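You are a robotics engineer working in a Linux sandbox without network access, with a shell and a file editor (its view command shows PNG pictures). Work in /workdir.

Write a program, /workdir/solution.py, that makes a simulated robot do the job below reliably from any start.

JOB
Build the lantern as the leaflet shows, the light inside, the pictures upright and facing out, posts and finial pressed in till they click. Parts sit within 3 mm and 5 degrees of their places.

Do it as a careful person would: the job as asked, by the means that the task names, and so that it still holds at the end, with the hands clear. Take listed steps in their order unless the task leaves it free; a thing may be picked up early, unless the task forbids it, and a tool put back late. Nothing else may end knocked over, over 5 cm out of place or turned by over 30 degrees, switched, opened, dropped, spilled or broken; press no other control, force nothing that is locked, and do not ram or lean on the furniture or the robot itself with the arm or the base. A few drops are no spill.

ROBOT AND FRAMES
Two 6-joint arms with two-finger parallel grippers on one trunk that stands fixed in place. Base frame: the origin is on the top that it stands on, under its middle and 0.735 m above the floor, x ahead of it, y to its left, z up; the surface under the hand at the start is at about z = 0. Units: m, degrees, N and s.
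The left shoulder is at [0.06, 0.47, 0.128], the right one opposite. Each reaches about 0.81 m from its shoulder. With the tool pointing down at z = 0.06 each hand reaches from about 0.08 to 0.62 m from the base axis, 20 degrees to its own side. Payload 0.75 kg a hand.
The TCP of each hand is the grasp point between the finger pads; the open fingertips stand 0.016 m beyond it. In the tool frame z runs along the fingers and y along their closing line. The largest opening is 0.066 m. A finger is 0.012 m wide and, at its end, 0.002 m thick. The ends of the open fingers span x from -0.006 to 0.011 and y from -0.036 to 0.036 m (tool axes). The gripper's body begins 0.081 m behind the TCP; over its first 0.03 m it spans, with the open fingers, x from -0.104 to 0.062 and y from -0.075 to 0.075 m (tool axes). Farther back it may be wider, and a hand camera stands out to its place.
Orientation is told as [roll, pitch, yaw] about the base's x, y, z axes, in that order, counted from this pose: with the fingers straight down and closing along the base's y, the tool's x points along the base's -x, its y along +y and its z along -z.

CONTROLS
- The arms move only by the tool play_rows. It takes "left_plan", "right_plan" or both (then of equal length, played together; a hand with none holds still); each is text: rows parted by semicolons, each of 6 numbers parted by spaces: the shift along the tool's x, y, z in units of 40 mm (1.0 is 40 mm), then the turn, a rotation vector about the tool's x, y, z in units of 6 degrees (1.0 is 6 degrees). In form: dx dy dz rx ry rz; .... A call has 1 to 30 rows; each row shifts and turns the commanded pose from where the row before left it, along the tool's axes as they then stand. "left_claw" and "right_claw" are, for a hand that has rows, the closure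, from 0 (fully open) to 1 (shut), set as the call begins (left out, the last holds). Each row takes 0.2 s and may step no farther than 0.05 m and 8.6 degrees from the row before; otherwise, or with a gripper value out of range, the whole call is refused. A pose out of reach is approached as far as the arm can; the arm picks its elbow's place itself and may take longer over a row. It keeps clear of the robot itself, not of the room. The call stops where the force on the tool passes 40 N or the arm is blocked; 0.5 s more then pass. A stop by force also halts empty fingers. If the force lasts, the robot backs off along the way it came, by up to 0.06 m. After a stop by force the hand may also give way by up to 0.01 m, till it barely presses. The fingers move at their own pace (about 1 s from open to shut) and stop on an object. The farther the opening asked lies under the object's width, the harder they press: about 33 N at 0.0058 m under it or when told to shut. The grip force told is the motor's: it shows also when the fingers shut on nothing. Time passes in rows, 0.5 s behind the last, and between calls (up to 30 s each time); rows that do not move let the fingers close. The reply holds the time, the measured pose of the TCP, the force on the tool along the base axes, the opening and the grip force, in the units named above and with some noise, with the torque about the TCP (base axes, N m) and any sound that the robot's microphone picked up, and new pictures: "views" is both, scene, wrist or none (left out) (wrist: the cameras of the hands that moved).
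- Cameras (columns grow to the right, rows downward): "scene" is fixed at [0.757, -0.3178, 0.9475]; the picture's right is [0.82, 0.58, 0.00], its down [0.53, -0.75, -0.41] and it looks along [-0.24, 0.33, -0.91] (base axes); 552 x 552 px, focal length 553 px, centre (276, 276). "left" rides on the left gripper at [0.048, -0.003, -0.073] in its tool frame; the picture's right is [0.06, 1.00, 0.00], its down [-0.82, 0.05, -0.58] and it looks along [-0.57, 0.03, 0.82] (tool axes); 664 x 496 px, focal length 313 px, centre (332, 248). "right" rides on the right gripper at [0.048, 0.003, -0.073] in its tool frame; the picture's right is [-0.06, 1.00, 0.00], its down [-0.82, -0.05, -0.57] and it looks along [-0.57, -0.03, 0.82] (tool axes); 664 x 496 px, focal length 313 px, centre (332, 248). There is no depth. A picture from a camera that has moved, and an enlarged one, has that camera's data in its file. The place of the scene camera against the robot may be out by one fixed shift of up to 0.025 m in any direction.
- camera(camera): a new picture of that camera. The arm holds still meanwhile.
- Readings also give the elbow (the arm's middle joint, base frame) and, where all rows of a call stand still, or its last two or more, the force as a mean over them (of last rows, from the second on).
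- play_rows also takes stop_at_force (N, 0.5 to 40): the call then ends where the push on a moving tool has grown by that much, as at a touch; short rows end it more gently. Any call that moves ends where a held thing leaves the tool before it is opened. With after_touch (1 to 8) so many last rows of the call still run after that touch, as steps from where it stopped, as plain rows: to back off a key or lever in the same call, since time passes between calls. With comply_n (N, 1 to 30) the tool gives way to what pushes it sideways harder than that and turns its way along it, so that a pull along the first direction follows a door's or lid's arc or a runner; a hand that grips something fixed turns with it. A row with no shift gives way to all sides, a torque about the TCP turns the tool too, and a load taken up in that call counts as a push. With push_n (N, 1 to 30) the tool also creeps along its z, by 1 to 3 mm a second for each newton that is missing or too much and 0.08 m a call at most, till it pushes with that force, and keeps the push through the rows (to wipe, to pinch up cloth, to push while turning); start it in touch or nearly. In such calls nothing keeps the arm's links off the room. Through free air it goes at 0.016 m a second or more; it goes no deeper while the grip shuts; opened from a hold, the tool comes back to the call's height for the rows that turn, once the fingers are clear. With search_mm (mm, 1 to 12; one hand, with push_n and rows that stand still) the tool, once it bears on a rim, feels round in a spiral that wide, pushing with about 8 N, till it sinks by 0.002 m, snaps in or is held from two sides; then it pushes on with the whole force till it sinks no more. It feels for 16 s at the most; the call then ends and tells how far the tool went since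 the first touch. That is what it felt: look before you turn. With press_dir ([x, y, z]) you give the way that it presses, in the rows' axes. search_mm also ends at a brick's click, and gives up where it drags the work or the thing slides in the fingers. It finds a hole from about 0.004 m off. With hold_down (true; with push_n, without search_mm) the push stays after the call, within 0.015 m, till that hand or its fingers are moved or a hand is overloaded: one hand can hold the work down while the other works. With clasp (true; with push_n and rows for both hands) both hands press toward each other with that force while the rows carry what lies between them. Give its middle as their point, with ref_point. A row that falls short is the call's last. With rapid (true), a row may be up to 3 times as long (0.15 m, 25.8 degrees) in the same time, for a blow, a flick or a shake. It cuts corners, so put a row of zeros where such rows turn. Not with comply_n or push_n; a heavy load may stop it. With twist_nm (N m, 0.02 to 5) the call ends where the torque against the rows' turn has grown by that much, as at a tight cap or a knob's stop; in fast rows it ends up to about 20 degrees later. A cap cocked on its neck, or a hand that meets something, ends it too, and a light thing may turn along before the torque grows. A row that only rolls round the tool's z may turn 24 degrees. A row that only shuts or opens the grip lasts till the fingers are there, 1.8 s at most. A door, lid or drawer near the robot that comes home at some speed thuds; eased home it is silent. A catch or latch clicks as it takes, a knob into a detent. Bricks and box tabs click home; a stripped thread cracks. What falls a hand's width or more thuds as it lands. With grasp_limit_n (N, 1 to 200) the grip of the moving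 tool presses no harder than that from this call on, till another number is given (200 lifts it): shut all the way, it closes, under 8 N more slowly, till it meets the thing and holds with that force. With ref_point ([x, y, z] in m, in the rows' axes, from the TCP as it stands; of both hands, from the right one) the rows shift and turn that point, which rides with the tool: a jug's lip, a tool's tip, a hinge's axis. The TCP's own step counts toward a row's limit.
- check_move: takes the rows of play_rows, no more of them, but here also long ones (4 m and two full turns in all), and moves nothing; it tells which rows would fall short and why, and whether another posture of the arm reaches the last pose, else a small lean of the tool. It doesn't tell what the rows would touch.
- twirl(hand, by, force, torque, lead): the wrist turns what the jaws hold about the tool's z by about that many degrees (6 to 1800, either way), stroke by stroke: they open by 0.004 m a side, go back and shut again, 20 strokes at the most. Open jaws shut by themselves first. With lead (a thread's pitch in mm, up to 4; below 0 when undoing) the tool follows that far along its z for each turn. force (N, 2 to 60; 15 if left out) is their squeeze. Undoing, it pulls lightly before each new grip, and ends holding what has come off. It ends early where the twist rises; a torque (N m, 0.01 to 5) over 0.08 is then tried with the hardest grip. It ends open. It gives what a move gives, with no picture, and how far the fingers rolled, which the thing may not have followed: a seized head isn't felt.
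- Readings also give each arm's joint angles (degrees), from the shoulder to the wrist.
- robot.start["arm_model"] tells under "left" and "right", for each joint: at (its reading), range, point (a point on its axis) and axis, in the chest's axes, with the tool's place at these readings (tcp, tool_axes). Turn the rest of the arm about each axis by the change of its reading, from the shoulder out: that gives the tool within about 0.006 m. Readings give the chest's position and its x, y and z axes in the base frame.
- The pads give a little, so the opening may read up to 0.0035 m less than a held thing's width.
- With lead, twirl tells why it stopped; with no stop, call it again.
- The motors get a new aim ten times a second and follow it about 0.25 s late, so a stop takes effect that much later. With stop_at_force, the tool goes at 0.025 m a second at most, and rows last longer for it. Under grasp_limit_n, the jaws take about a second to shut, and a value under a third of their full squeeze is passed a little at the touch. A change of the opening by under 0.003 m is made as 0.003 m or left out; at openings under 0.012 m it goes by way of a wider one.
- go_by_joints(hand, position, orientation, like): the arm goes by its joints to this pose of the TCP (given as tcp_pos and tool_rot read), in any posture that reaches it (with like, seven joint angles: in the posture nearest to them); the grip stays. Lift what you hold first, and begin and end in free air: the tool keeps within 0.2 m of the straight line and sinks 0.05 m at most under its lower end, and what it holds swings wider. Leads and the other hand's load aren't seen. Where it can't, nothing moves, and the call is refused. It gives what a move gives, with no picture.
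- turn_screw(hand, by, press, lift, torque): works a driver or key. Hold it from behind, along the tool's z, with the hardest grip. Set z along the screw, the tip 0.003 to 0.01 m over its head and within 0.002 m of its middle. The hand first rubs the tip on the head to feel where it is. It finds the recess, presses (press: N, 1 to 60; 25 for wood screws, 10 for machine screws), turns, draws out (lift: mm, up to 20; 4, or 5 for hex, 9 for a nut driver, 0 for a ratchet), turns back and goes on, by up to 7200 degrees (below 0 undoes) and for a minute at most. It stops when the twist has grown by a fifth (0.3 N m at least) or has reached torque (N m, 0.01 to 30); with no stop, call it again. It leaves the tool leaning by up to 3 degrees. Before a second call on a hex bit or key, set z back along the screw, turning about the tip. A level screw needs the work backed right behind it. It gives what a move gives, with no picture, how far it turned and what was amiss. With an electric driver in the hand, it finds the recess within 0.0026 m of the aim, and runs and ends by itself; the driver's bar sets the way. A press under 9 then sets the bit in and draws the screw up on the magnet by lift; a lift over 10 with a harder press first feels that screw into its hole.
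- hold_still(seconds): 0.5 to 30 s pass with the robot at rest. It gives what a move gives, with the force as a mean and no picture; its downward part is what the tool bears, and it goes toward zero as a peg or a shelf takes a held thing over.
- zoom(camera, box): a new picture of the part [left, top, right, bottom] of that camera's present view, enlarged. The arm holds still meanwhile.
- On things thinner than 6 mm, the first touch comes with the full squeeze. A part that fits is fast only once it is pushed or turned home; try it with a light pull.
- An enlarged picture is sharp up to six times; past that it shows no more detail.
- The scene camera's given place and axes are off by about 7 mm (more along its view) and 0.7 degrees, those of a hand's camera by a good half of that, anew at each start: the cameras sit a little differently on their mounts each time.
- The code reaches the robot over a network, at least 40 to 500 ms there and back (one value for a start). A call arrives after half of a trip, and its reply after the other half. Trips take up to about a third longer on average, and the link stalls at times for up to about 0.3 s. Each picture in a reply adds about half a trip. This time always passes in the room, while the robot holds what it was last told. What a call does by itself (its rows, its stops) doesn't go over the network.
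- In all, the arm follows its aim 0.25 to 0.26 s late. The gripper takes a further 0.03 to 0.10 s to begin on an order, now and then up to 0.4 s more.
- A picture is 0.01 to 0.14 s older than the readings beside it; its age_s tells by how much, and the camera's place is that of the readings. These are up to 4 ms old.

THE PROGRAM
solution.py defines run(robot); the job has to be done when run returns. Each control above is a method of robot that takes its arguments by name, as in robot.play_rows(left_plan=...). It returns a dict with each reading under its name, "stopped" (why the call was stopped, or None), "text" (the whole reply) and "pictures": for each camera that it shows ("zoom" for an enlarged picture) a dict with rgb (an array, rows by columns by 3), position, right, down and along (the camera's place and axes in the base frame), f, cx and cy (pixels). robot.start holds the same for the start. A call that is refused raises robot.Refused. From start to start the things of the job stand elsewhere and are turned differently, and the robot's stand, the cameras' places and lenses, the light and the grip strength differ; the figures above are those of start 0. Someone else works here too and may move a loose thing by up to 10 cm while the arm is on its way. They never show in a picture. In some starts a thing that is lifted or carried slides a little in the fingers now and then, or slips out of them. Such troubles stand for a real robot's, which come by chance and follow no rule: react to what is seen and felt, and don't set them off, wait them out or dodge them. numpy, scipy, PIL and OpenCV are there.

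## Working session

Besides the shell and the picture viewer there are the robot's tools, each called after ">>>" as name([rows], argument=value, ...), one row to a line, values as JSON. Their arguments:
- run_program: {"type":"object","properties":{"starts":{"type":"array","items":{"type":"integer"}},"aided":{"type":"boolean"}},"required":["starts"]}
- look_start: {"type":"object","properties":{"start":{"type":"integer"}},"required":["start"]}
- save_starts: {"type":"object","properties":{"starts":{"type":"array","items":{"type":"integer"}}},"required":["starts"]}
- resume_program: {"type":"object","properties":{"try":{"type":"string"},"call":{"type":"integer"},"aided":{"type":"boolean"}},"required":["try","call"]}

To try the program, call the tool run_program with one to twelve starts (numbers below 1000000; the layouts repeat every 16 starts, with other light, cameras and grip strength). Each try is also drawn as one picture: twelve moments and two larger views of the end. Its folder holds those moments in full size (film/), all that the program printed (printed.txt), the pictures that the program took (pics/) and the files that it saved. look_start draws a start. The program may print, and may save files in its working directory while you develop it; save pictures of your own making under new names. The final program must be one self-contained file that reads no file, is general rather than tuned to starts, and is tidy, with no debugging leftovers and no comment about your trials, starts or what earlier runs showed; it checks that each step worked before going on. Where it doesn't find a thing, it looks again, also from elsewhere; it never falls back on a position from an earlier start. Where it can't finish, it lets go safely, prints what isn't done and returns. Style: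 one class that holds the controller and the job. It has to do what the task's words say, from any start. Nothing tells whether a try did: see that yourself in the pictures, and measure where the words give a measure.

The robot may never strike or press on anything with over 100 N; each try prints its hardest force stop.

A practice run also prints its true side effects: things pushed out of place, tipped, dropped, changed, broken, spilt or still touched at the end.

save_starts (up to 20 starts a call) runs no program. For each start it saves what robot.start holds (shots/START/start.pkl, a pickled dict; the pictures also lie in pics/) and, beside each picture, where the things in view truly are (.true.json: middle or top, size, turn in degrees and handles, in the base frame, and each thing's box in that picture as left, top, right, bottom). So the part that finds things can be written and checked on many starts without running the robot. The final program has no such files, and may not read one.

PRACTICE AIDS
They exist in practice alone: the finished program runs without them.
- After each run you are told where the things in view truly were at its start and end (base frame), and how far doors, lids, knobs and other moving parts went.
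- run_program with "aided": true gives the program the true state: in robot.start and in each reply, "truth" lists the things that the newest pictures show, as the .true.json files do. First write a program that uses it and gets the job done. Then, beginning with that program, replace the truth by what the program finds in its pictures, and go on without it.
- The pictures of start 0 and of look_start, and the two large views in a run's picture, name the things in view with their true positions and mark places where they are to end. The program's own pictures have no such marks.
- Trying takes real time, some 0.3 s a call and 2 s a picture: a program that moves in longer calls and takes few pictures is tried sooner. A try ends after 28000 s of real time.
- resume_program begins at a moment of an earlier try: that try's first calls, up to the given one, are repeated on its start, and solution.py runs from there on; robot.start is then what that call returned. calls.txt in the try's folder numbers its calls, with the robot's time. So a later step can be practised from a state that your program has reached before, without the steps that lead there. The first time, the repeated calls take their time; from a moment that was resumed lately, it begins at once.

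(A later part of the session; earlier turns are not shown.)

```bash
cd /workdir && cat src/f_robot.py
```

```text
# ---------------------------------------------------------------- the controller and the job

def tool_reading(state, name):
    rot = Rotation.from_euler("xyz", state[name + "_tool_rot"], degrees=True)
    return pose(state[name + "_tcp_pos"], rot.as_matrix() @ DOWN)


def camera_reading(picture):
    rot = Rotation.from_matrix(np.c_[picture["right"], picture["down"], picture["along"]])
    return pose(picture["position"], rot.as_matrix())


def camera_node(name, picture, parent, mm, deg):
    at = camera_reading(picture) if parent is None else inverse(parent.at) @ camera_reading(picture)
    axes = np.kron(np.eye(2), at[:3, :3])
    return node(name, at, parent=parent, cov=axes @ spread(mm, deg) @ axes.T, wide=view_of(picture, None))


def new_arm(start, name):
    tool = node(name, tool_reading(start, name), cov=None)
    chest = pose(start["chest position"], np.transpose(start["chest axes"]))
    shoulder = apply(chest, start["arm_model"][name]["point"][1])
    fingers = [node("finger", np.eye(4), finger_mesh(side, backs), tool, tracked=backs[0] < 30, masks=True, side=side)
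               for side in (1, -1) for backs in ((25, 0), (97, 65, 42, 28, 25))]
    return SimpleNamespace(
        name=name, tool=tool, shoulder=shoulder, fingers=fingers,
        palm=node("palm", np.eye(4), PALM, tool, tracked=False, masks=True),
        lens=node("lens", np.eye(4), LENS, tool, tracked=False, masks=True),
        forearm=node("forearm", np.eye(4), FOREARM, tracked=False, masks=True),
        camera=camera_node(name, start["pictures"][name], tool, (3, 3, 6), 0.4),
        q=joints_for(shoulder, tool.at), aim=None, side=np.zeros(6), edge=np.zeros(6),
        mileage=0.0, rests=[], sights=[], errors=None, held=None)


class LanternBuilder:
    """Moves the arms, keeps a model of the table up to date from the pictures, and builds the lantern."""

    def __init__(self, robot):
        self.robot = robot
        self.state = dict(robot.start)
        self.dice = np.random.default_rng(0)
        self.arms = [new_arm(robot.start, name) for name in HANDS]
        self.scene = camera_node("scene", robot.start["pictures"]["scene"], None, (8, 8, 14), 0.9)
        self.things, self.fitting = [], None
        self.heading, self.shunned, self.daring = None, [], 0.0
        self.set_kit()
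        self.sense()

    # ------------------------------------------------------------ readings

    def call(self, control, **arguments):
        try:
            reply = getattr(self.robot, control)(**arguments)
        except self.robot.Refused as refusal:
            raise RuntimeError(f"{control} was refused: {refusal}") from None
        heard = str(reply.get("heard"))
        if self.fitting and ("snap" in heard or "pop" in heard):
            self.fitting.clicked = "pop" not in heard
        self.state.update(reply)
        self.sense()
        return reply

    def sense(self):
        for arm in self.arms:
            arm.read, arm.gap = tool_reading(self.state, arm.name), self.state[arm.name + "_finger_gap"]
            arm.force = np.array(self.state[arm.name + "_contact_force"])
            q = joints_for(arm.shoulder, arm.read)
            arm.mileage, arm.q = arm.mileage + span(arm.q, q), q
            error, arm.tool.cov = self.error_at(arm, q)
            arm.tool.at = nudged(arm.read, error)
            for finger in arm.fingers:
                finger.at = pose(Y * finger.side * arm.gap / 2)
            points = chain(arm.shoulder, q)[1]
            arm.forearm.at = pose(points[2], about_z(q[0]) @ about_y(q[1] + q[2]))

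    def error_at(self, arm, q):
        return reading_error(arm.errors, posture(arm.shoulder, q, arm.mileage + span(arm.q, q)))

    def joints_to_read(self, arm, tool):
        """The joint angles that the arm will read when its tool truly has this pose."""
        q = joints_for(arm.shoulder, tool)
        for _ in range(3):
            q = joints_for(arm.shoulder, nudged(tool, -self.error_at(arm, q)[0]), q)
        return q

    def other(self, arm):
        return self.arms[arm is self.arms[0]]

    # ------------------------------------------------------------ moving the joints

    def jump(self, arm, q):
        """Gives the arm an absolute aim, from which rows can then be counted."""
        tool = chain(arm.shoulder, q)[0]
        angles = Rotation.from_matrix(tool[:3, :3] @ DOWN).as_euler("xyz", degrees=True)
        self.call("go_by_joints", hand=arm.name, position=tool[:3, 3].tolist(), orientation=angles.tolist())
        arm.aim, arm.side = q, np.zeros(6)

    def play(self, arm, aims, **options):
        """Plays joint aims as rows, split where they would be too long; tells why they were stopped, if they were."""
        rows = [arm.aim]
        for aim in aims:
            last = rows[-1]
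            step = step_between(chain(arm.shoulder, last)[0], chain(arm.shoulder, aim)[0])
            count = 1 + int(max(np.linalg.norm(step[:3]) / 0.046, np.linalg.norm(step[3:]) / (8 * DEG)))
            rows += [last + (aim - last) * (k + 1) / count for k in range(count)]
        for first in range(0, len(rows) - 1, 30):
            part = rows[first:first + 31]
            options[arm.name + "_plan"] = row_text([chain(arm.shoulder, q)[0] for q in part])
            reply = self.call("play_rows", **options)
            arm.aim = part[-1]
            if reply["stopped"]:
                self.jump(arm, self.idle_aim(arm))
                return reply["stopped"]
        return None

    def drive(self, arm, path, free=True, **options):
        """Leads the read joint angles along a path, allowing for each joint's sag and friction.

        Where the hand ends in free air, the leads that the joints needed are noted for next time.
        """
        here, side, run, sides = arm.q, arm.side, np.zeros(6), []
        for q in path:
            moving = np.abs(q - here) > np.where(np.sign(q - here) == side, 0.02, 0.07) * DEG
            heading = np.where(moving, np.sign(q - here), side)
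            run = np.where(heading == side, run, 0) + moving * np.abs(q - here)
            here, side = np.where(moving, q, here), heading
            sides.append(side)
        lead = leads(arm.shoulder, arm.rests, [arm.q, *path], [arm.side, *sides])
        gone = np.cumsum(np.abs(np.diff([arm.q, *path], axis=0)), axis=0)
        unturned = np.cumprod(np.array(sides) * arm.side > 0, axis=0)
        aims = path + lead[1:] + (arm.edge - lead[0]) * unturned * np.exp(-gone / (2 * DEG))
        aims[:, 2] = np.maximum(aims[:, 2], CRANK + 5 * DEG)
        stopped = self.play(arm, aims, **options)
        if stopped:
            raise RuntimeError(f"the {arm.name} arm was {stopped}")
        arm.side, arm.edge = side, arm.aim - (arm.q if free else path[-1])
        if free:
            arm.rests = (arm.rests + [(arm.q, side * (run > 0.3 * DEG), arm.edge)])[-120:]

    @staticmethod
    def idle_aim(arm):
        return arm.q + leads(arm.shoulder, arm.rests, [arm.q], [np.zeros(6)])[0]

    def rest(self, arm):
        """Takes the lead off the joints, so that they do not creep on."""
        self.play(arm, [self.idle_aim(arm)])
        arm.side = np.zeros(6)

    @staticmethod
    def opening(arm, gap):
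        return {arm.name + "_claw": float(np.clip(1 - gap / WIDEST, 0, 1))}

    def claw(self, arm, gap):
        self.play(arm, [arm.aim], **self.opening(arm, gap))

    def line(self, arm, start, end, step):
        """Joint angles along a straight way between two true tool poses."""
        way = step_between(start, end)
        shares = eased(max(np.linalg.norm(way[:3]), 0.15 * np.linalg.norm(way[3:])) / step)
        return np.array([self.joints_to_read(arm, nudged(start, way * share)) for share in shares])

    def glide(self, arm, tool, step=0.012, free=True):
        """Moves the tool straight to a true pose."""
        self.drive(arm, self.line(arm, arm.tool.at, tool, step), free)

    def land(self, arm, tool, onward=()):
        """Comes down to a true pose with every joint sliding, which ends the same way each time.

        From there the tool goes on through the onward poses, where it may touch something.
        """
        goal = self.joints_to_read(arm, tool)
        run = goal - self.joints_to_read(arm, shifted(tool, Z * 0.014))
        run = np.where(run < -0.05 * DEG, -1, 1) * np.maximum(np.abs(run), RUN_UP)
        path = [(arm.q + goal - run) / 2, goal - run, goal - run, *(goal - np.outer(1 - eased(4), run))]
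        self.drive(arm, np.array(path + [self.joints_to_read(arm, at) for at in onward]), free=not onward)

    def press(self, arm, forces):
        """Pushes straight down at the fingertips with one force after the other, till the part clicks."""
        rates = jacobian(arm.shoulder, arm.q)
        torques = -(rates[:3] + np.cross(rates[3:].T, arm.read[:3, :3] @ PINCH).T)[2]
        start = arm.q + leads(arm.shoulder, arm.rests, [arm.q], [np.clip(torques / 0.1, -1, 1)])[0]
        for force in forces:
            aim = start + force * torques / STIFFNESS
            if self.play(arm, [(arm.aim + aim) / 2, aim, aim]) or self.fitting.clicked:
                break
        self.play(arm, [(arm.aim + self.idle_aim(arm)) / 2, self.idle_aim(arm)])
        arm.side = np.zeros(6)

    # ------------------------------------------------------------ keeping clear

    def balls_of(self, arm, gap=None, held=True):
        balls = hand_balls(arm.gap if gap is None else gap)
        balls[:, 3] += 0.02 * np.maximum(-balls[:, 2], 0)
        return np.vstack([balls, placed(arm.held.at, part_balls(arm.held))]) if arm.held and held else balls

    def filled(self, arm, tool=None):
        """The balls that the arm fills at a true tool pose, or where it is."""
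        q = joints_for(arm.shoulder, arm.tool.at if tool is None else tool)
        return arm_balls(arm.shoulder, q, self.balls_of(arm))

    def space(self, arm, without=(), gap=None, held=True, others=None):
        """What the arm has to keep clear of; `others` are balls, the other arm's if not given."""
        without = [*without, *(each.held for each in self.arms)]
        things = [item for item in self.things if not any(item is other for other in without)]
        return SimpleNamespace(arm=arm, boxes=boxes_of(things), balls=self.balls_of(arm, gap, held),
                               others=self.filled(self.other(arm)) if others is None else others)

    @staticmethod
    def room(space, q):
        balls = arm_balls(space.arm.shoulder, q, space.balls)
        room = gaps(balls, space.boxes).min()
        return min(room, gap_between(balls, space.others) - 0.008) if len(space.others) else room

    def cost(self, space, tool, least=1.5 * MM, ample=10 * MM):
        """How awkward and tight a true tool pose is; infinite where it cannot be taken."""
        arm, wrist, least = space.arm, tool[:3, 3] - HAND * tool[:3, 2], least - self.daring
        if wrist[2] < 0.05 or np.linalg.norm(wrist - arm.shoulder) > UPPER + FORE - 0.003:
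            return np.inf
        q = joints_for(arm.shoulder, tool)
        room = self.room(space, q) if in_range(q) else -np.inf
        if room <= least:
            return np.inf
        read = joints_for(arm.shoulder, nudged(tool, -self.error_at(arm, q)[0]))
        tight = (max(ample - room, 0) / (ample - least)) ** 2
        return strain(read) + 2 * tight + 2 * self.setbacks(arm, q, 0.04) if in_range(read) else np.inf

    def setbacks(self, arm, q, within):
        """How often the present step has gone wrong with the arm near these joint angles."""
        return sum(its_arm is arm and span(q, goal) < within for its_arm, goal in self.shunned)

    def route(self, space, start, goal, margin, headroom):
        """A way through joint space, found in a lazily checked road map."""
        shoulder = space.arm.shoulder

        def room_at(q):
            hand = placed(chain(shoulder, q)[0], space.balls)
            return min(self.room(space, q), (hand[:, 2] - hand[:, 3]).min() - headroom)

        ends = [(q, room_at(q) - 2 * MM) for q in (start, goal)]

        def clear(q):
            return room_at(q) >= min([margin] + [room + 0.2 * span(q, end) for end, room in ends])

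        def passable(a, b):
            shares = np.linspace(0, 1, 3 + int(span(a, b) / 0.01))[1:-1]
            return all(clear(a + (b - a) * s) for s in self.dice.permutation(shares))

        if passable(start, goal):
            return [start, goal]
        above = [joints_for(shoulder, shifted(chain(shoulder, q)[0], Z * rise))
                 for q in (start, goal) for rise in (0.04, 0.1)]
        stops = [start, goal] + [q for q in above if in_range(q) and clear(q)]
        for scatter in (0.05, 0.08, 0.12, 0.2):
            for share in np.clip(self.dice.uniform(-0.3, 1.3, 70), 0, 1):
                aside = self.dice.normal(size=6) * 0.7 - (0, 1, 0, 0, 0, 0)
                q = start + (goal - start) * share + scatter * aside / LEVER
                if in_range(q) and clear(q):
                    stops.append(q)
            lengths, checked = cdist(stops * LEVER, stops * LEVER) + 0.06, set()
            for _ in range(250):
                far, before = dijkstra(lengths, indices=1, return_predecessors=True)
                if np.isinf(far[0]):
                    break
                way = [0]
                while way[-1] != 1:
                    way.append(before[way[-1]])
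                for a, b in zip(way, way[1:]):
                    if (a, b) not in checked and not passable(stops[a], stops[b]):
                        lengths[a, b] = lengths[b, a] = np.inf
                        break
                    checked.add((a, b))
                else:
                    return [stops[k] for k in way]
        return None

    def travel(self, arm, tool, **options):
        """Takes the tool to a true pose by a clear way."""
        start, goal = joints_for(arm.shoulder, arm.tool.at), joints_for(arm.shoulder, tool)
        self.heading, space = (arm, goal), self.space(arm)
        way = self.route(space, start, goal, 0.025, HEADROOM) or self.route(space, start, goal, 0.008, 0)
        if way is None:
            raise RuntimeError(f"the {arm.name} arm has no clear way")
        path = []
        for a, b in zip(way, way[1:]):
            path += [a + (b - a) * s for s in eased(max(span(a, b) / 0.03, np.linalg.norm(b - a) / (7 * DEG)))]
        self.drive(arm, np.array([self.joints_to_read(arm, chain(arm.shoulder, q)[0]) for q in path]), **options)

    @staticmethod
    def parking(arm):
        return pose(arm.shoulder + (0.3, 0, 0.13), DOWN)

    def park(self, arm):
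        self.travel(arm, self.parking(arm))

    def make_way(self, arm, tools):
        """Sends the other arm off if it is near any of these tool poses."""
        other = self.other(arm)
        if min(gap_between(self.filled(arm, tool), self.filled(other)) for tool in tools) < 0.05:
            self.park(other)
```

```bash
cd /workdir && cat src/h_hand.py
```

```text
    # ------------------------------------------------------------ choosing how to hold a part

    def leaving(self, space, tool):
        """The cost and the shift by which the open hand comes and goes: along the fingers, or else straight up."""
        for extra, shift in ((0, -tool[:3, 2] * BACK), (1, Z * BACK)):
            cost = extra + 0.2 * sum(self.cost(space, shifted(tool, shift * share)) for share in (0.5, 1))
            if cost < np.inf:
                return cost, shift
        return np.inf, -tool[:3, 2] * BACK

    def visit_cost(self, space, tool, rise):
        """The cost of a tool pose with its ways in and out, empty and laden."""
        total = self.cost(space, tool)
        if total < np.inf:
            total += 0.7 * self.cost(space, shifted(tool, Z * rise))
        return total + self.leaving(space, tool)[0] if total < np.inf else total

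    def space_round(self, arm, part, opening):
        """The room for a hand that opens or shuts round a part, the other arm aside."""
        space = self.space(arm, [part], part.width + opening, held=False, others=[])
        space.balls = np.vstack([space.balls, *finger_pair(part.width)])
        return space

    def grips(self, part):
        """The grips of both hands in which nothing but the fingertips comes near the part."""
        boxes, balls = boxes_of([node(part.name, np.eye(4), boxes=part.boxes)]), hand_balls(part.width + OPENING)
        return [(arm, dislike, grip) for dislike, grip in GRIPS[part.name] for arm in self.arms
                if gaps(placed(grip, balls), boxes, table=False).min() > 0.5 * MM]

    def holds(self, part, at, opening, grips=None, rise=LIFT):
        """The ways to hold a part at a pose, best first; `grips` are (arm, cost so far, tool pose on the part)."""
        spaces = {arm.name: self.space_round(arm, part, opening) for arm in self.arms}
        alike = [at @ pose(rot=about_z(2 * np.pi * k / part.turns)) for k in range(part.turns)]
        found = []
        for arm, so_far, grip in sorted(self.grips(part) if grips is None else grips, key=lambda g: g[1]):
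            if any(so_far > hold.cost + 4 for hold in found):
                break
            cost, turned = min(((self.visit_cost(spaces[arm.name], p @ grip, rise), p) for p in alike),
                               key=FIRST)
            if cost < np.inf:
                found.append(SimpleNamespace(cost=cost + so_far, arm=arm, grip=grip, at=turned, then=None))
        return sorted(found, key=COST)

    def endings(self, part, seat, grips=None):
        """The ways to hold a part that bring it into a seat of the base."""
        short = SLIDE if part.name == "panel" else 0
        return self.holds(part, shifted(world(self.base) @ seat, Z * short), RELEASE, grips, part.entry + HOVER - short)

    def beginnings(self, part, onward=None):
        """The ways to hold a part where it is now, or those of them that are among the onward ones."""
        holder = self.holder(part)
        if holder:
            return [SimpleNamespace(cost=0, arm=holder, grip=inverse(part.at), at=world(part), then=None)]
        return self.holds(part, world(part), OPENING, onward and [(h.arm, h.cost, h.grip) for h in onward])

    def holder(self, part):
        return next((arm for arm in self.arms if arm.held is part), None)

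    def stages(self, part):
        """Poses on free patches of the board, in which the part could be laid down to be gripped anew."""
        boxes, (tilt, height, *_) = self.space(self.arms[0], without=[part, self.board]).boxes, part.rests[0]
        grid = itertools.product(np.arange(-0.11, 0.12, 0.03), np.arange(-0.26, 0.27, 0.03), [(height + 2) * MM])
        spots = apply(self.board.at, list(grid))
        room = gaps(np.c_[spots, np.zeros(len(spots))], boxes, table=False) - part.radius
        order = np.argsort(cdist(spots, [arm.shoulder for arm in self.arms]).min(axis=1) - 10 * np.minimum(room, 0.035))
        chosen = []
        for spot in spots[order][room[order] > min(0.012, room.max() - 0.005)]:
            if all(np.linalg.norm(spot - other) > 0.08 for other in chosen):
                chosen.append(spot)
        poses = [pose(spot, about_z(yaw * DEG) @ about_y(tilt * DEG)) @ pose(-part.middle)
                 for spot in chosen[:8] for yaw in (ALL_ROUND if tilt else [0])]
        balls = part_balls(part)
        return [at for at in poses if gaps(placed(at, balls), boxes, table=False).min() > 3 * MM]

    def by_stage(self, part, firsts, stages):
        """Holds that lay the part down at one of the stages, (pose, cost from there on); `then` is that pose."""
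        ways = []
        for stage, onward in stages:
            for laid in self.holds(part, stage, RELEASE, [(h.arm, h.cost, h.grip) for h in firsts[:6]])[:1]:
                first = next(h for h in firsts if h.grip is laid.grip and h.arm is laid.arm)
                ways.append(SimpleNamespace(**vars(first) | dict(cost=laid.cost + onward + DETOUR, then=laid.at)))
        return sorted(ways, key=COST)

    def rated(self, part, stages, endings):
        """The best few stages, each with the cost of bringing the part on from there."""
        grips = [(h.arm, h.cost, h.grip) for h in endings[:10]]
        rated = [(stage, hold.cost) for stage in stages for hold in self.holds(part, stage, OPENING, grips)[:1]]
        return sorted(rated, key=lambda pair: pair[1])[:24]

    def by_hand(self, part, firsts, onward):
        """Holds from which the other hand can take the part over in an onward hold; `then` is that hold."""
        balls, ways = hand_balls(part.width + OPENING), []
        taken = [(hold, placed(hold.grip, balls)) for hold in sorted(onward, key=COST)]
        for first in firsts:
            giver, best = placed(first.grip, balls), None
            for hold, taker in taken:
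                if best and best[0] <= hold.cost:
                    break
                if hold.arm is not first.arm and first.grip[:3, 2] @ hold.grip[:3, 2] < 0.6:
                    apart = gap_between(giver, taker)
                    cost = hold.cost + 2 * np.clip(1 - (apart - 0.014) / 0.012, 0, 1) ** 2
                    if apart > 0.014 and not (best and best[0] <= cost):
                        best = cost, hold
            if best:
                ways.append(SimpleNamespace(**vars(first) | dict(cost=first.cost + best[0] + DETOUR, then=best[1])))
        return sorted(ways, key=COST)

    def plan(self, part, seat):
        """The first hold of the best way to bring a part into a seat, or None."""
        endings, holder = self.endings(part, seat), self.holder(part)
        if holder:
            ways = self.endings(part, seat, [(holder, 0, inverse(part.at))])
        else:
            ways = self.beginnings(part, endings) if endings else []
        if not ways or ways[0].cost > (PLAIN + 2 * DETOUR if holder else PLAIN):
            firsts = self.beginnings(part)
            if part.name in HANDED_OVER:
                anyhow = [SimpleNamespace(cost=cost, arm=arm, grip=grip) for arm, cost, grip in self.grips(part)[::3]]
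                ways += self.by_hand(part, firsts, endings + self.by_hand(part, anyhow, endings))
            elif firsts:
                ways += self.by_stage(part, firsts, self.rated(part, self.stages(part), endings))
        return min(ways, key=COST, default=None)

    def meeting(self, giver, taker, grip):
        """A pose in the air at which one hand can take a part, in this grip, from the other."""
        part, tries = giver.held, []
        grips = (giver, inverse(part.at)), (taker, grip)
        places = self.dice.uniform((0.36, -0.1, 0.18), (0.52, 0.1, 0.32), (6000, 3))
        for place, rot in zip(places, Rotation.random(len(places), random_state=0).as_matrix()):
            at = pose(place, rot) @ pose(-part.middle)
            qs = [joints_for(arm.shoulder, at @ on_part) for arm, on_part in grips]
            if all(in_range(q, 6 * DEG) for q in qs):
                rising = sum((1 + (at @ on_part)[2, 2]) ** 2 for _, on_part in grips)
                tries.append((sum(strain(q) + 0.5 * span(arm.q, q) for q, (arm, _) in zip(qs, grips)) + rising, at))
        for _, at in sorted(tries, key=FIRST)[:200]:
            poses = [(arm, at @ on_part @ pose(-Z * back)) for arm, on_part in grips for back in (0, BACK)]
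            links = [self.filled(arm, tool)[-10:] for arm, tool in poses[::2]]
            costs = (self.cost(self.space(arm, others=[]), tool, 0.03, 0.04) for arm, tool in poses)
            if gap_between(*links) > 0.03 and all(cost < 3 for cost in costs):
                return at
        raise RuntimeError("the hands cannot meet")

    # ------------------------------------------------------------ taking and letting go

    @staticmethod
    def hang(part, parent):
        part.at, part.parent = inverse(world(parent)) @ world(part), parent

    def reach_for(self, arm, part, grip):
        """Brings the open fingers round a part, by sight."""
        tool, giver = world(part) @ grip, self.holder(part)
        away = self.leaving(self.space_round(arm, part, OPENING), tool)[1]
        if not giver:
            self.make_way(arm, [tool, shifted(tool, away), shifted(tool, Z * LIFT)])
        self.travel(arm, shifted(tool, away), **self.opening(arm, part.width + OPENING))
        cameras, part.tracked = self.all_cameras() if giver else [arm.camera, self.scene], True
        strays = SLIDES if giver else LEANS if part.name == "panel" else STRAYS
        for share, doubts in ((0.35, strays), (0, [(0.7, 1), (2, 3)])):
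            seen = self.sees(part, self.close_ups(part, cameras), doubts)
            if not giver and (not seen or np.linalg.norm((world(part) @ grip - tool)[:3, 3]) > 0.012):
                part.lost = not seen
                raise RuntimeError(f"the {part.name} is not where it was")
            self.glide(arm, shifted(world(part) @ grip, away * share))
        for _ in range(2):
            if np.linalg.norm((world(part) @ grip - arm.tool.at)[:3, 3]) > 1.3 * MM:
                self.glide(arm, world(part) @ grip)

    @staticmethod
    def gripped(arm, part):
        return max(part.width - 5 * MM, 1 * MM) < arm.gap < part.width + 3 * MM

    def close_on(self, arm, part, grip):
        """Shuts the fingers, and hangs the part on the hand if they have stopped at its width."""
        self.rest(arm)
        self.claw(arm, 0)
        if not self.gripped(arm, part):
            self.withdraw(arm, part, OPENING)
            part.lost = part.parent is self.board
            raise RuntimeError(f"the fingers missed the {part.name}")
        self.hang(part, arm.tool)
        part.at = shifted(part.at, -Y * apply(part.at @ grip, PINCH)[1])
        arm.held = part

    def withdraw(self, arm, part, opening):
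        self.claw(arm, part.width + opening)
        self.glide(arm, shifted(arm.tool.at, self.leaving(self.space_round(arm, part, opening), arm.tool.at)[1]))

    def feel_hold(self, arm):
        """Tells from the opening of the fingers whether the part is still between them."""
        part = arm.held
        if not self.gripped(arm, part):
            self.hang(part, self.board)
            arm.held, part.lost = None, True
        return not part.lost

    def check_hold(self, arm, cameras, point=None):
        """Measures how a part lies in the hand; it may have slid, or slipped out."""
        part = arm.held
        views = self.close_ups(part, cameras, point)
        if not self.feel_hold(arm):
            raise RuntimeError(f"the {part.name} has left the hand")
        self.sees(part, views, SLIDES)

    def lift(self, arm):
        """Raises the held part till it is out of whatever it stood in."""
        balls, boxes, rise = placed(world(arm.held), part_balls(arm.held)), self.space(arm).boxes, LIFT
        while rise < 0.12 and gaps(balls + (0, 0, rise - 0.01, 0), boxes).min() < 0:
            rise += 0.01
        self.glide(arm, shifted(arm.tool.at, Z * rise), step=0.008)

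    def take(self, arm, part, grip):
        self.reach_for(arm, part, grip)
        self.close_on(arm, part, grip)
        self.lift(arm)
        self.check_hold(arm, [arm.camera, self.scene])

    def let_go(self, arm, parent=None):
        part, arm.held = arm.held, None
        part.seated = parent is self.base
        if parent:
            self.hang(part, parent)
        self.rest(arm)
        self.withdraw(arm, part, RELEASE)

    def hand_over(self, giver, taker, grip):
        part = giver.held
        tool = self.meeting(giver, taker, grip) @ inverse(part.at)
        self.make_way(giver, [tool])
        self.travel(giver, tool)
        self.rest(giver)
        self.check_hold(giver, [giver.camera, self.scene])
        self.reach_for(taker, part, grip)
        self.close_on(taker, part, grip)
        self.let_go(giver)
        self.check_hold(taker, self.all_cameras())

    def lay_down(self, arm, at):
        part = arm.held
        tool = at @ inverse(part.at)
        self.make_way(arm, [tool, tool @ pose(-Z * BACK), shifted(tool, Z * LIFT)])
        self.travel(arm, shifted(tool, Z * LIFT))
        for height, step in ((0.01, 0.012), (0, 0.004)):
            self.check_hold(arm, [arm.camera, self.scene])
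            self.glide(arm, shifted(at, Z * height) @ inverse(part.at), step, free=height > 0)
        self.let_go(arm, self.board)

    def set_aside(self, arm, stages=()):
        """Lays what the hand holds at the best of these rated stages, or else on any free patch of the board."""
        part, holds = arm.held, self.beginnings(arm.held)
        ways = self.by_stage(part, holds, stages) or self.by_stage(part, holds, [(at, 0) for at in self.stages(part)])
        if not ways:
            self.daring = min(self.daring + 2 * MM, DARING)
            raise RuntimeError(f"there is no room to put the {part.name} down")
        self.lay_down(arm, ways[0].then)

    def fetch(self, part, seat):
        """Gets the part into a hand that can bring it to the seat; returns that hand and the seat as turned for it."""
        for _ in range(6):
            hold, holder = self.plan(part, seat), self.holder(part)
            if hold is None:
                self.daring, part.lost = min(self.daring + 2 * MM, DARING), part.parent is self.board
                raise RuntimeError(f"no grip brings the {part.name} to its place")
            if not holder:
                self.take(hold.arm, part, inverse(world(part)) @ hold.at @ hold.grip)
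            elif hold.then is None:
                return holder, pose(seat[:3, 3], world(self.base)[:3, :3].T @ hold.at[:3, :3])
            elif part.name in HANDED_OVER:
                self.hand_over(holder, hold.then.arm, hold.then.grip)
            else:
                self.lay_down(holder, hold.then)
                self.review()
        raise RuntimeError(f"the {part.name} does not lie well in the hand")

    # ------------------------------------------------------------ setting a part in its seat

    def tool_for(self, arm, at):
        """The tool pose that has the held part at a pose on the base."""
        return world(self.base) @ at @ inverse(arm.held.at)

    def off_seat(self, part, seat):
        """How far a part is from a pose on the base: shift and turn, in that pose's axes."""
        return step_between(np.eye(4), inverse(world(self.base) @ seat) @ world(part))

    def gauge(self, arm, at):
        """Looks at the foot of the held part with all cameras, and tells how far it is from a pose on the base."""
        self.check_hold(arm, self.all_cameras(), np.zeros(3))
        return self.off_seat(arm.held, at)

    def carry(self, arm, seat):
        """Carries the held part over its seat, with the other hand watching."""
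        part = arm.held
        over, entering = (self.tool_for(arm, shifted(seat, Z * height)) for height in (part.entry + HOVER, part.entry))
        focus = apply(world(self.base), seat[:3, 3] + Z * part.entry)
        self.watch(self.other(arm), focus, [over, entering, entering @ pose(-Z * BACK)])
        self.travel(arm, over)
        self.gauge(arm, seat)

    def enter(self, arm, poses):
        """Rehearses the descent to the first of these poses on the base, then makes it and goes on through the rest."""
        for rehearsal in range(5):
            self.land(arm, self.tool_for(arm, poses[0]))
            if np.linalg.norm(self.gauge(arm, poses[0]) * (1, 1, 0.3, 0.02, 0.02, 0.02)) < (0.5 + 0.4 * rehearsal) * MM:
                break
        self.base.cov = self.base.cov + doubt(self.base, *JOLT)
        self.land(arm, self.tool_for(arm, poses[0]), [self.tool_for(arm, at) for at in poses[1:]])

    def set_in(self, arm, seat):
        """Lowers the held part into its seat, and presses a post or the finial till it clicks."""
        part = arm.held
        self.enter(arm, [shifted(seat, Z * height) for height in np.arange(part.entry + 0.004, -0.002, -0.002)])
        for force in (2, 6, 12, 18):
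            self.press(arm, [force])
            off = self.gauge(arm, seat)
            if not 3 * MM < off[2] < part.entry - 1.5 * MM or np.linalg.norm(off[:2]) > 1.5 * MM:
                break
        if not part.clicked and (off[2] > part.entry / 2 or np.linalg.norm(off[:2]) > 3 * MM):
            raise RuntimeError(f"the {part.name} caught on the rim")
        if part.name in CLICKING and not part.clicked:
            self.press(arm, range(12, part.push + 1, 4))
        self.let_go(arm, self.base)

    def slide_in(self, arm, seat):
        """Sets one corner of a panel into a groove, leans on that post till the other is in, and lets it down."""
        part = arm.held
        side = np.sign(apply(inverse(part.at), -Z * HAND)[1])
        corner, poses = Y * side * PANEL_SIZE[1] / 2 * MM, []
        for depth, inward, slant in PANEL_ENTRY:
            at = pose(corner + Z * (part.entry - depth * MM) - Y * side * inward * MM, turn(-X * side * slant * DEG))
            poses.append(seat @ at @ pose(-corner))
        self.enter(arm, poses)
        off = self.gauge(arm, seat)
        if off[2] + abs(off[3]) * PANEL_SIZE[1] / 2 * MM > part.entry - 3 * MM or abs(off[0]) > 2 * MM:
            raise RuntimeError("the panel caught on a post")
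        for height in (0.055, SLIDE):
            self.glide(arm, self.tool_for(arm, shifted(seat, Z * height)), step=0.005, free=False)
        self.let_go(arm, self.base)

    def sits(self, part):
        off = self.off_seat(part, part.seat)
        return np.linalg.norm(off[:3] * (1, 1, 0.5)) < 2.5 * MM and np.linalg.norm(off[3:5]) < 4 * DEG

    def inspect(self, part):
        """Checks that a part which was let go in its seat sits there."""
        self.base.cov = self.base.cov + doubt(self.base, *JOLT)
        part.parent, part.at = self.base, part.seat
        seen = self.sees(part, self.close_ups(part, self.all_cameras()), SEATINGS)
        if not (part.clicked or seen and self.sits(part)):
            part.seated, part.lost = False, not seen
            raise RuntimeError(f"the {part.name} does not sit in its place")
        part.at = part.seat

    def press_home(self, part):
        """Takes a post by its pin or the finial by its ball, so that the fingers cannot slide down, and presses."""
        grips = [(arm, leaning(tilt), over_ledge(part.ledge, tilt))
                 for tilt in range(-90, 91, 10) for arm in self.arms]
        for hold in self.holds(part, world(part), OPENING, grips)[:1]:
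            self.reach_for(hold.arm, part, inverse(world(part)) @ hold.at @ hold.grip)
            self.rest(hold.arm)
            try:
                self.claw(hold.arm, 0)
                self.press(hold.arm, (10, 20, 26, 31, 36, 44))
            finally:
                self.withdraw(hold.arm, part, RELEASE)

    def install(self, part, seat):
        """Brings a part into a seat of the base, and checks that it sits there."""
        self.fitting = part
        if part.lost or self.base.lost:
            raise RuntimeError(f"the {part.name if part.lost else 'base'} is not to be found")
        if not part.seated:
            arm, part.seat = self.fetch(part, seat)
            self.carry(arm, part.seat)
            (self.slide_in if part.name == "panel" else self.set_in)(arm, part.seat)
        self.inspect(part)
        if part.name in CLICKING and not part.clicked:
            self.press_home(part)
            self.inspect(part)
            if not part.clicked:
                raise RuntimeError(f"the {part.name} has not clicked")
```

```bash
cd /workdir && cat src/j_job.py src/e_arm.py
```

```text
    # ------------------------------------------------------------ the job

    def recover(self):
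        """After a setback, gets the hands clear of everything."""
        self.shunned += [self.heading] if self.heading else []
        for arm in self.arms:
            if arm.held and arm.held.clicked:
                self.let_go(arm, self.base)
            elif arm.held and self.feel_hold(arm) and world(arm.held)[2, 3] < 0.18:
                self.lift(arm)
        for arm in self.arms:
            if not arm.held:
                self.park(arm)

    def persist(self, step, *arguments):
        """Carries out a step, looking round before each try; tells whether it worked."""
        self.heading, self.shunned, self.daring = None, [], 0.0
        for attempt in range(TRIES):
            try:
                if attempt:
                    with contextlib.suppress(*SETBACKS):
                        self.recover()
                self.review()
                step(*arguments)
                return True
            except SETBACKS as setback:
                print(f"Setback: {setback}.")
        return False

    def survey(self):
        """Draws the arms back, and finds the kit, the hands and the loose parts."""
        for arm in self.arms:
            self.jump(arm, joints_for(arm.shoulder, shifted(arm.read, Z * 0.015)))
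            self.drive(arm, arm.q + np.outer(eased(12), joints_for(arm.shoulder, self.parking(arm)) - arm.q))
            self.rest(arm)
            self.calibrate_camera(arm)
        if not any(self.find_kit() for _ in range(3)):
            raise RuntimeError("the kit is not to be seen")
        for panel in self.panels:
            self.find_panel(panel)
        views = self.scene_views()
        for part in (self.roof, self.puck, self.finial):
            self.spot(part, views)
        with contextlib.suppress(*SETBACKS):
            self.find_hands()

    def steps(self):
        """The leaflet's steps: parts that are alike, and their seats on the base."""
        return [([self.puck], [pose(-Z * 10 * MM)]),
                (self.posts, [pose(np.r_[corner, 0] * MM) for corner in CORNERS]),
                (self.panels, [pose(rot=about_z(k * np.pi / 2)) @ pose(X * PITCH * MM) for k in range(4)]),
                ([self.roof], [pose(Z * POST_BODY * MM)]),
                ([self.finial], [pose(Z * (POST_BODY + ROOF_TOP + 0.7) * MM)])]

    def next_pair(self, parts, seats):
        """The number of the seat that is hardest to fill, and the part that suits it best."""
        if len(parts) == 1:
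            return 0, parts[0]
        costs = np.array([[getattr(self.plan(part, seat), "cost", 99) for part in parts] for seat in seats])
        hardest = costs.min(axis=1).argmax()
        return hardest, parts[costs[hardest].argmin()]

    @contextlib.contextmanager
    def imagined(self, steps):
        """For a while, has the model as it will be after these steps."""
        kept = [(part, part.parent, part.at) for part in self.parts]
        for parts, seats in steps:
            for part, seat in zip(parts, seats):
                part.parent, part.at = self.base, seat
        yield
        for part, parent, at in kept:
            part.parent, part.at = parent, at

    def keep_in_reach(self):
        """Moves the finial to a better place now, if the lantern would be in the way of taking it at the end."""
        *earlier, ((part,), (seat,)) = self.steps()
        if self.holder(part):
            self.set_aside(self.holder(part))
        if part.lost:
            return
        stages = self.stages(part)
        with self.imagined(earlier):
            later = getattr(self.plan(part, seat), "cost", np.inf)
            stages = [] if later < 2 * PLAIN else self.rated(part, stages, self.endings(part, seat))
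        ways = self.by_stage(part, self.beginnings(part), stages) if stages else []
        if ways and ways[0].cost + 2 < later:
            arm = ways[0].arm
            self.take(arm, part, inverse(world(part)) @ ways[0].at @ ways[0].grip)
            self.set_aside(arm, stages)

    def assemble(self):
        self.survey()
        for parts, seats in self.steps():
            if parts[0].name in ("post", "roof"):
                self.persist(self.keep_in_reach)
            while seats:
                number, part = self.next_pair([part for part in parts if not part.seated], seats)
                if not self.persist(self.install, part, seats.pop(number)) and not part.seated:
                    raise RuntimeError(f"the {part.name} could not be put in")

    def stand_clear(self):
        """Puts down whatever is still held, and draws both arms back."""
        for arm in self.arms:
            for _ in range(3):
                with contextlib.suppress(*SETBACKS):
                    self.recover()
                    if arm.held:
                        self.set_aside(arm)
                    self.park(arm)
                    break

    def fault(self, part):
        """What is amiss with a part at the end, if anything."""
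        if not (part.seated and self.in_place(part)):
            return f"{part.name} not in place"
        if part.name in CLICKING and not part.clicked:
            return f"{part.name} not clicked"
        return None

    def build(self):
        """Does the job, and says how it ended."""
        try:
            self.assemble()
        except SETBACKS as failure:
            print(f"Giving up: {failure}.")
        if self.things:
            self.stand_clear()
        faults = Counter(filter(None, map(self.fault, self.parts)))
        undone = ", ".join(f"{count} x {fault}" for fault, count in faults.items())
        print(f"Not done: {undone}." if undone else "The lantern is built.")


def run(robot):
    LanternBuilder(robot).build()
# ---------------------------------------------------------------- the arm

UPPER, CRANK, FORE, HAND = np.hypot(0.3, 0.06), np.arctan2(0.06, 0.3), 0.3, 0.2
LOWEST = np.array([-100, -60, 27, -140, 18, -168]) * DEG
HIGHEST = np.array([100, 67, 150, 140, 121, 168]) * DEG
LEVER = np.array([0.6, 0.6, 0.45, 0.22, 0.22, 0.1])
STIFFNESS = np.array([43, 265, 227, 78, 37, 10.4])
FRICTION = np.array([0.25, 0.7, 0.45, 0.15, 0.17, 0.28]) * DEG
RUN_UP = np.array([0.45, 0.4, 0.6, 1.0, 1.0, 1.0]) * DEG


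def chain(shoulder, q):
    """The tool's pose, and a point and the direction of each joint's axis."""
    swing = about_z(q[0])
    fore = swing @ about_y(q[1] + q[2])
    elbow = shoulder + UPPER * swing @ about_y(q[1] + CRANK)[:, 2]
    wrist = elbow + FORE * fore[:, 2]
    rolled = fore @ about_z(q[3])
    rot = rolled @ about_y(q[4]) @ about_z(q[5])
    points = np.array([shoulder, shoulder, elbow, wrist, wrist, wrist])
    axes = np.array([Z, swing[:, 1], swing[:, 1], fore[:, 2], rolled[:, 1], rot[:, 2]])
    return pose(wrist + HAND * rot[:, 2], rot), points, axes


def jacobian(shoulder, q):
    tool, points, axes = chain(shoulder, q)
    return np.c_[np.cross(axes, tool[:3, 3] - points), axes].T


def joints_for(shoulder, tool, near=None):
    """Joint angles for a tool pose, elbow up; beyond reach the arm is simply stretched."""
    wrist = tool[:3, 3] - HAND * tool[:3, 2] - shoulder
    bend = np.arccos(np.clip((wrist @ wrist - UPPER ** 2 - FORE ** 2) / (2 * UPPER * FORE), -1, 1))
    lean = np.arctan2(np.hypot(*wrist[:2]), wrist[2]) - np.arctan2(FORE * np.sin(bend), UPPER + FORE * np.cos(bend))
    swing = np.arctan2(wrist[1], wrist[0])
    m = (about_z(swing) @ about_y(lean + bend)).T @ tool[:3, :3]
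    q = np.array([swing, lean - CRANK, bend + CRANK, np.arctan2(m[1, 2], m[0, 2]),
                  np.arccos(np.clip(m[2, 2], -1, 1)), np.arctan2(m[2, 1], -m[2, 0])])
    return q if near is None else near + (q - near + np.pi) % (2 * np.pi) - np.pi


def in_range(q, margin=0.0):
    return bool((q > LOWEST + margin).all() and (q < HIGHEST - margin).all())


def weight_levers(shoulder, q):
    """The moment of the arm's own weight about each joint, in N m."""
    tool, points, axes = chain(shoulder, q)
    places = np.array([(points[1] + points[2]) / 2, (points[2] + points[3]) / 2,
                       apply(tool, (-0.01, 0, -0.12))])
    loads = np.array([0.72, 0.62, 0.52])[:, None] * -9.8 * Z
    borne = (0, 0, 1, 2, 2, 2)
    return np.array([axes[j] @ np.cross(places[borne[j]:] - points[j], loads[borne[j]:]).sum(axis=0)
                     for j in range(6)])


def row_text(poses):
    rows = []
    for a, b in zip(poses, poses[1:]):
        step = inverse(a) @ b
        rows.append(" ".join("%.5f" % v for v in np.r_[step[:3, 3] / 0.04, turn_vector(step[:3, :3]) / (6 * DEG)]))
    return ";".join(rows)


def arm_balls(shoulder, q, balls):
    """The hand's balls and some along the two links, in the world."""
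    tool, points, _ = chain(shoulder, q)
    shares = np.linspace(0, 1, 6)[1:, None]
    links = np.vstack([points[1] + shares * (points[2] - points[1]), points[2] + shares * (points[3] - points[2])])
    return np.vstack([placed(tool, balls), np.c_[links, np.full(len(links), 0.037)]])


def span(a, b):
    """About how far the hand goes between two sets of joint angles."""
    return np.linalg.norm((b - a) * LEVER)


# ---------------------------------------------------------------- learning an arm's errors

def nearness(a, b, width):
    return np.exp(-0.5 * cdist(a * LEVER, b * LEVER, "sqeuclidean") / width ** 2)


def posture(shoulder, q, mileage):
    """The ways in which the true tool pose may differ from the read one: everywhere, nearby, by play."""
    rates, whole = jacobian(shoulder, q), pivoted(chain(shoulder, q)[0][:3, 3] - shoulder)
    return SimpleNamespace(
        q=q, mileage=mileage,
        everywhere=np.c_[whole @ np.sqrt(spread(12, 0.5)), rates * 1.5 * DEG,
                         rates * weight_levers(shoulder, q) * 0.2 * DEG],
        nearby=np.c_[rates * 0.6 * DEG, np.sqrt(spread(1.5, 0.3))],
        play=np.c_[rates * 0.1 * DEG, np.sqrt(spread(0.3, 0.05))])


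def stacked(postures):
    return SimpleNamespace(**{key: np.vstack([getattr(p, key) for p in postures]) for key in vars(postures[0])})


def kinship(a, b):
    """Covariance between the reading errors at two stacks of postures."""
    each = np.ones((6, 6))
    return (a.everywhere @ b.everywhere.T + a.nearby @ b.nearby.T * np.kron(nearness(a.q, b.q, 0.15), each)
            + a.play @ b.play.T * np.kron(np.exp(-np.abs(a.mileage - b.mileage.T) / 0.01), each))


def error_model(sights):
    """Regression over sights: (posture, error seen there, its covariance)."""
    postures, errors, noises = zip(*sights)
    postures = stacked(postures)
    weights = np.linalg.inv(kinship(postures, postures) + block_diag(*noises))
    return SimpleNamespace(postures=postures, weights=weights, gains=weights @ np.concatenate(errors))


def reading_error(model, at):
    """The step from the read tool pose to the true one, and its covariance."""
    at = stacked([at])
    if model is None:
        return np.zeros(6), kinship(at, at)
    kin = kinship(at, model.postures)
    return kin @ model.gains, kinship(at, at) - kin @ model.weights @ kin.T


def leads(shoulder, seen, qs, sides):
    """How far each joint's aim has to lead its angle, at rest after moving to these sides.

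    seen holds earlier (angles, sides, leads); a side of 0 marks a joint that told nothing.
    """
    count = len(seen)
    angles = np.array([s[0] for s in seen] + list(qs))
    signs = np.array([s[1] for s in seen] + list(sides))
    sag = np.array([weight_levers(shoulder, q) for q in angles]) / STIFFNESS
    result = signs * FRICTION - sag
    close, closest = (nearness(angles, angles[:count], width) for width in (0.15, 0.015))
    for j in range(6):
        use = np.flatnonzero(signs[:count, j])
        if len(use):
            side, load = signs[:, j], sag[:, j] / DEG
            terms = np.c_[0.3 + 0 * side, 0.4 * load, 0.25 * side, 0.2 * side * np.abs(load)]
            alike = np.outer(side, side[use])
            kin = (terms @ terms[use].T + close[:, use] * (0.12 ** 2 + 0.08 ** 2 * alike)
                   + closest[:, use] * 0.08 ** 2 * (1 + alike))
            missed = np.array([seen[k][2][j] for k in use]) - result[use, j]
            result[count:, j] += kin[count:] @ np.linalg.solve(kin[use] + 0.1 ** 2 * np.eye(len(use)), missed)
    return result[count:]


def eased(count):
    """Shares of a way that starts and ends slowly, in steps of at most 1 / count."""
    steps = np.r_[0.3, 0.7, np.ones(max(int(np.ceil(count - 2.1)), 0)), 0.7, 0.3, 0.1]
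    return np.cumsum(steps) / steps.sum()


def strain(q):
    """How awkward a posture is."""
    bend, wrist = (q[2] - CRANK) / DEG, q[4] / DEG
    return (max(50 - bend, 0) / 20) ** 2 + (max(45 - wrist, 0) / 20) ** 2 + (max(abs(q[3]) / DEG - 70, 0) / 40) ** 2
```

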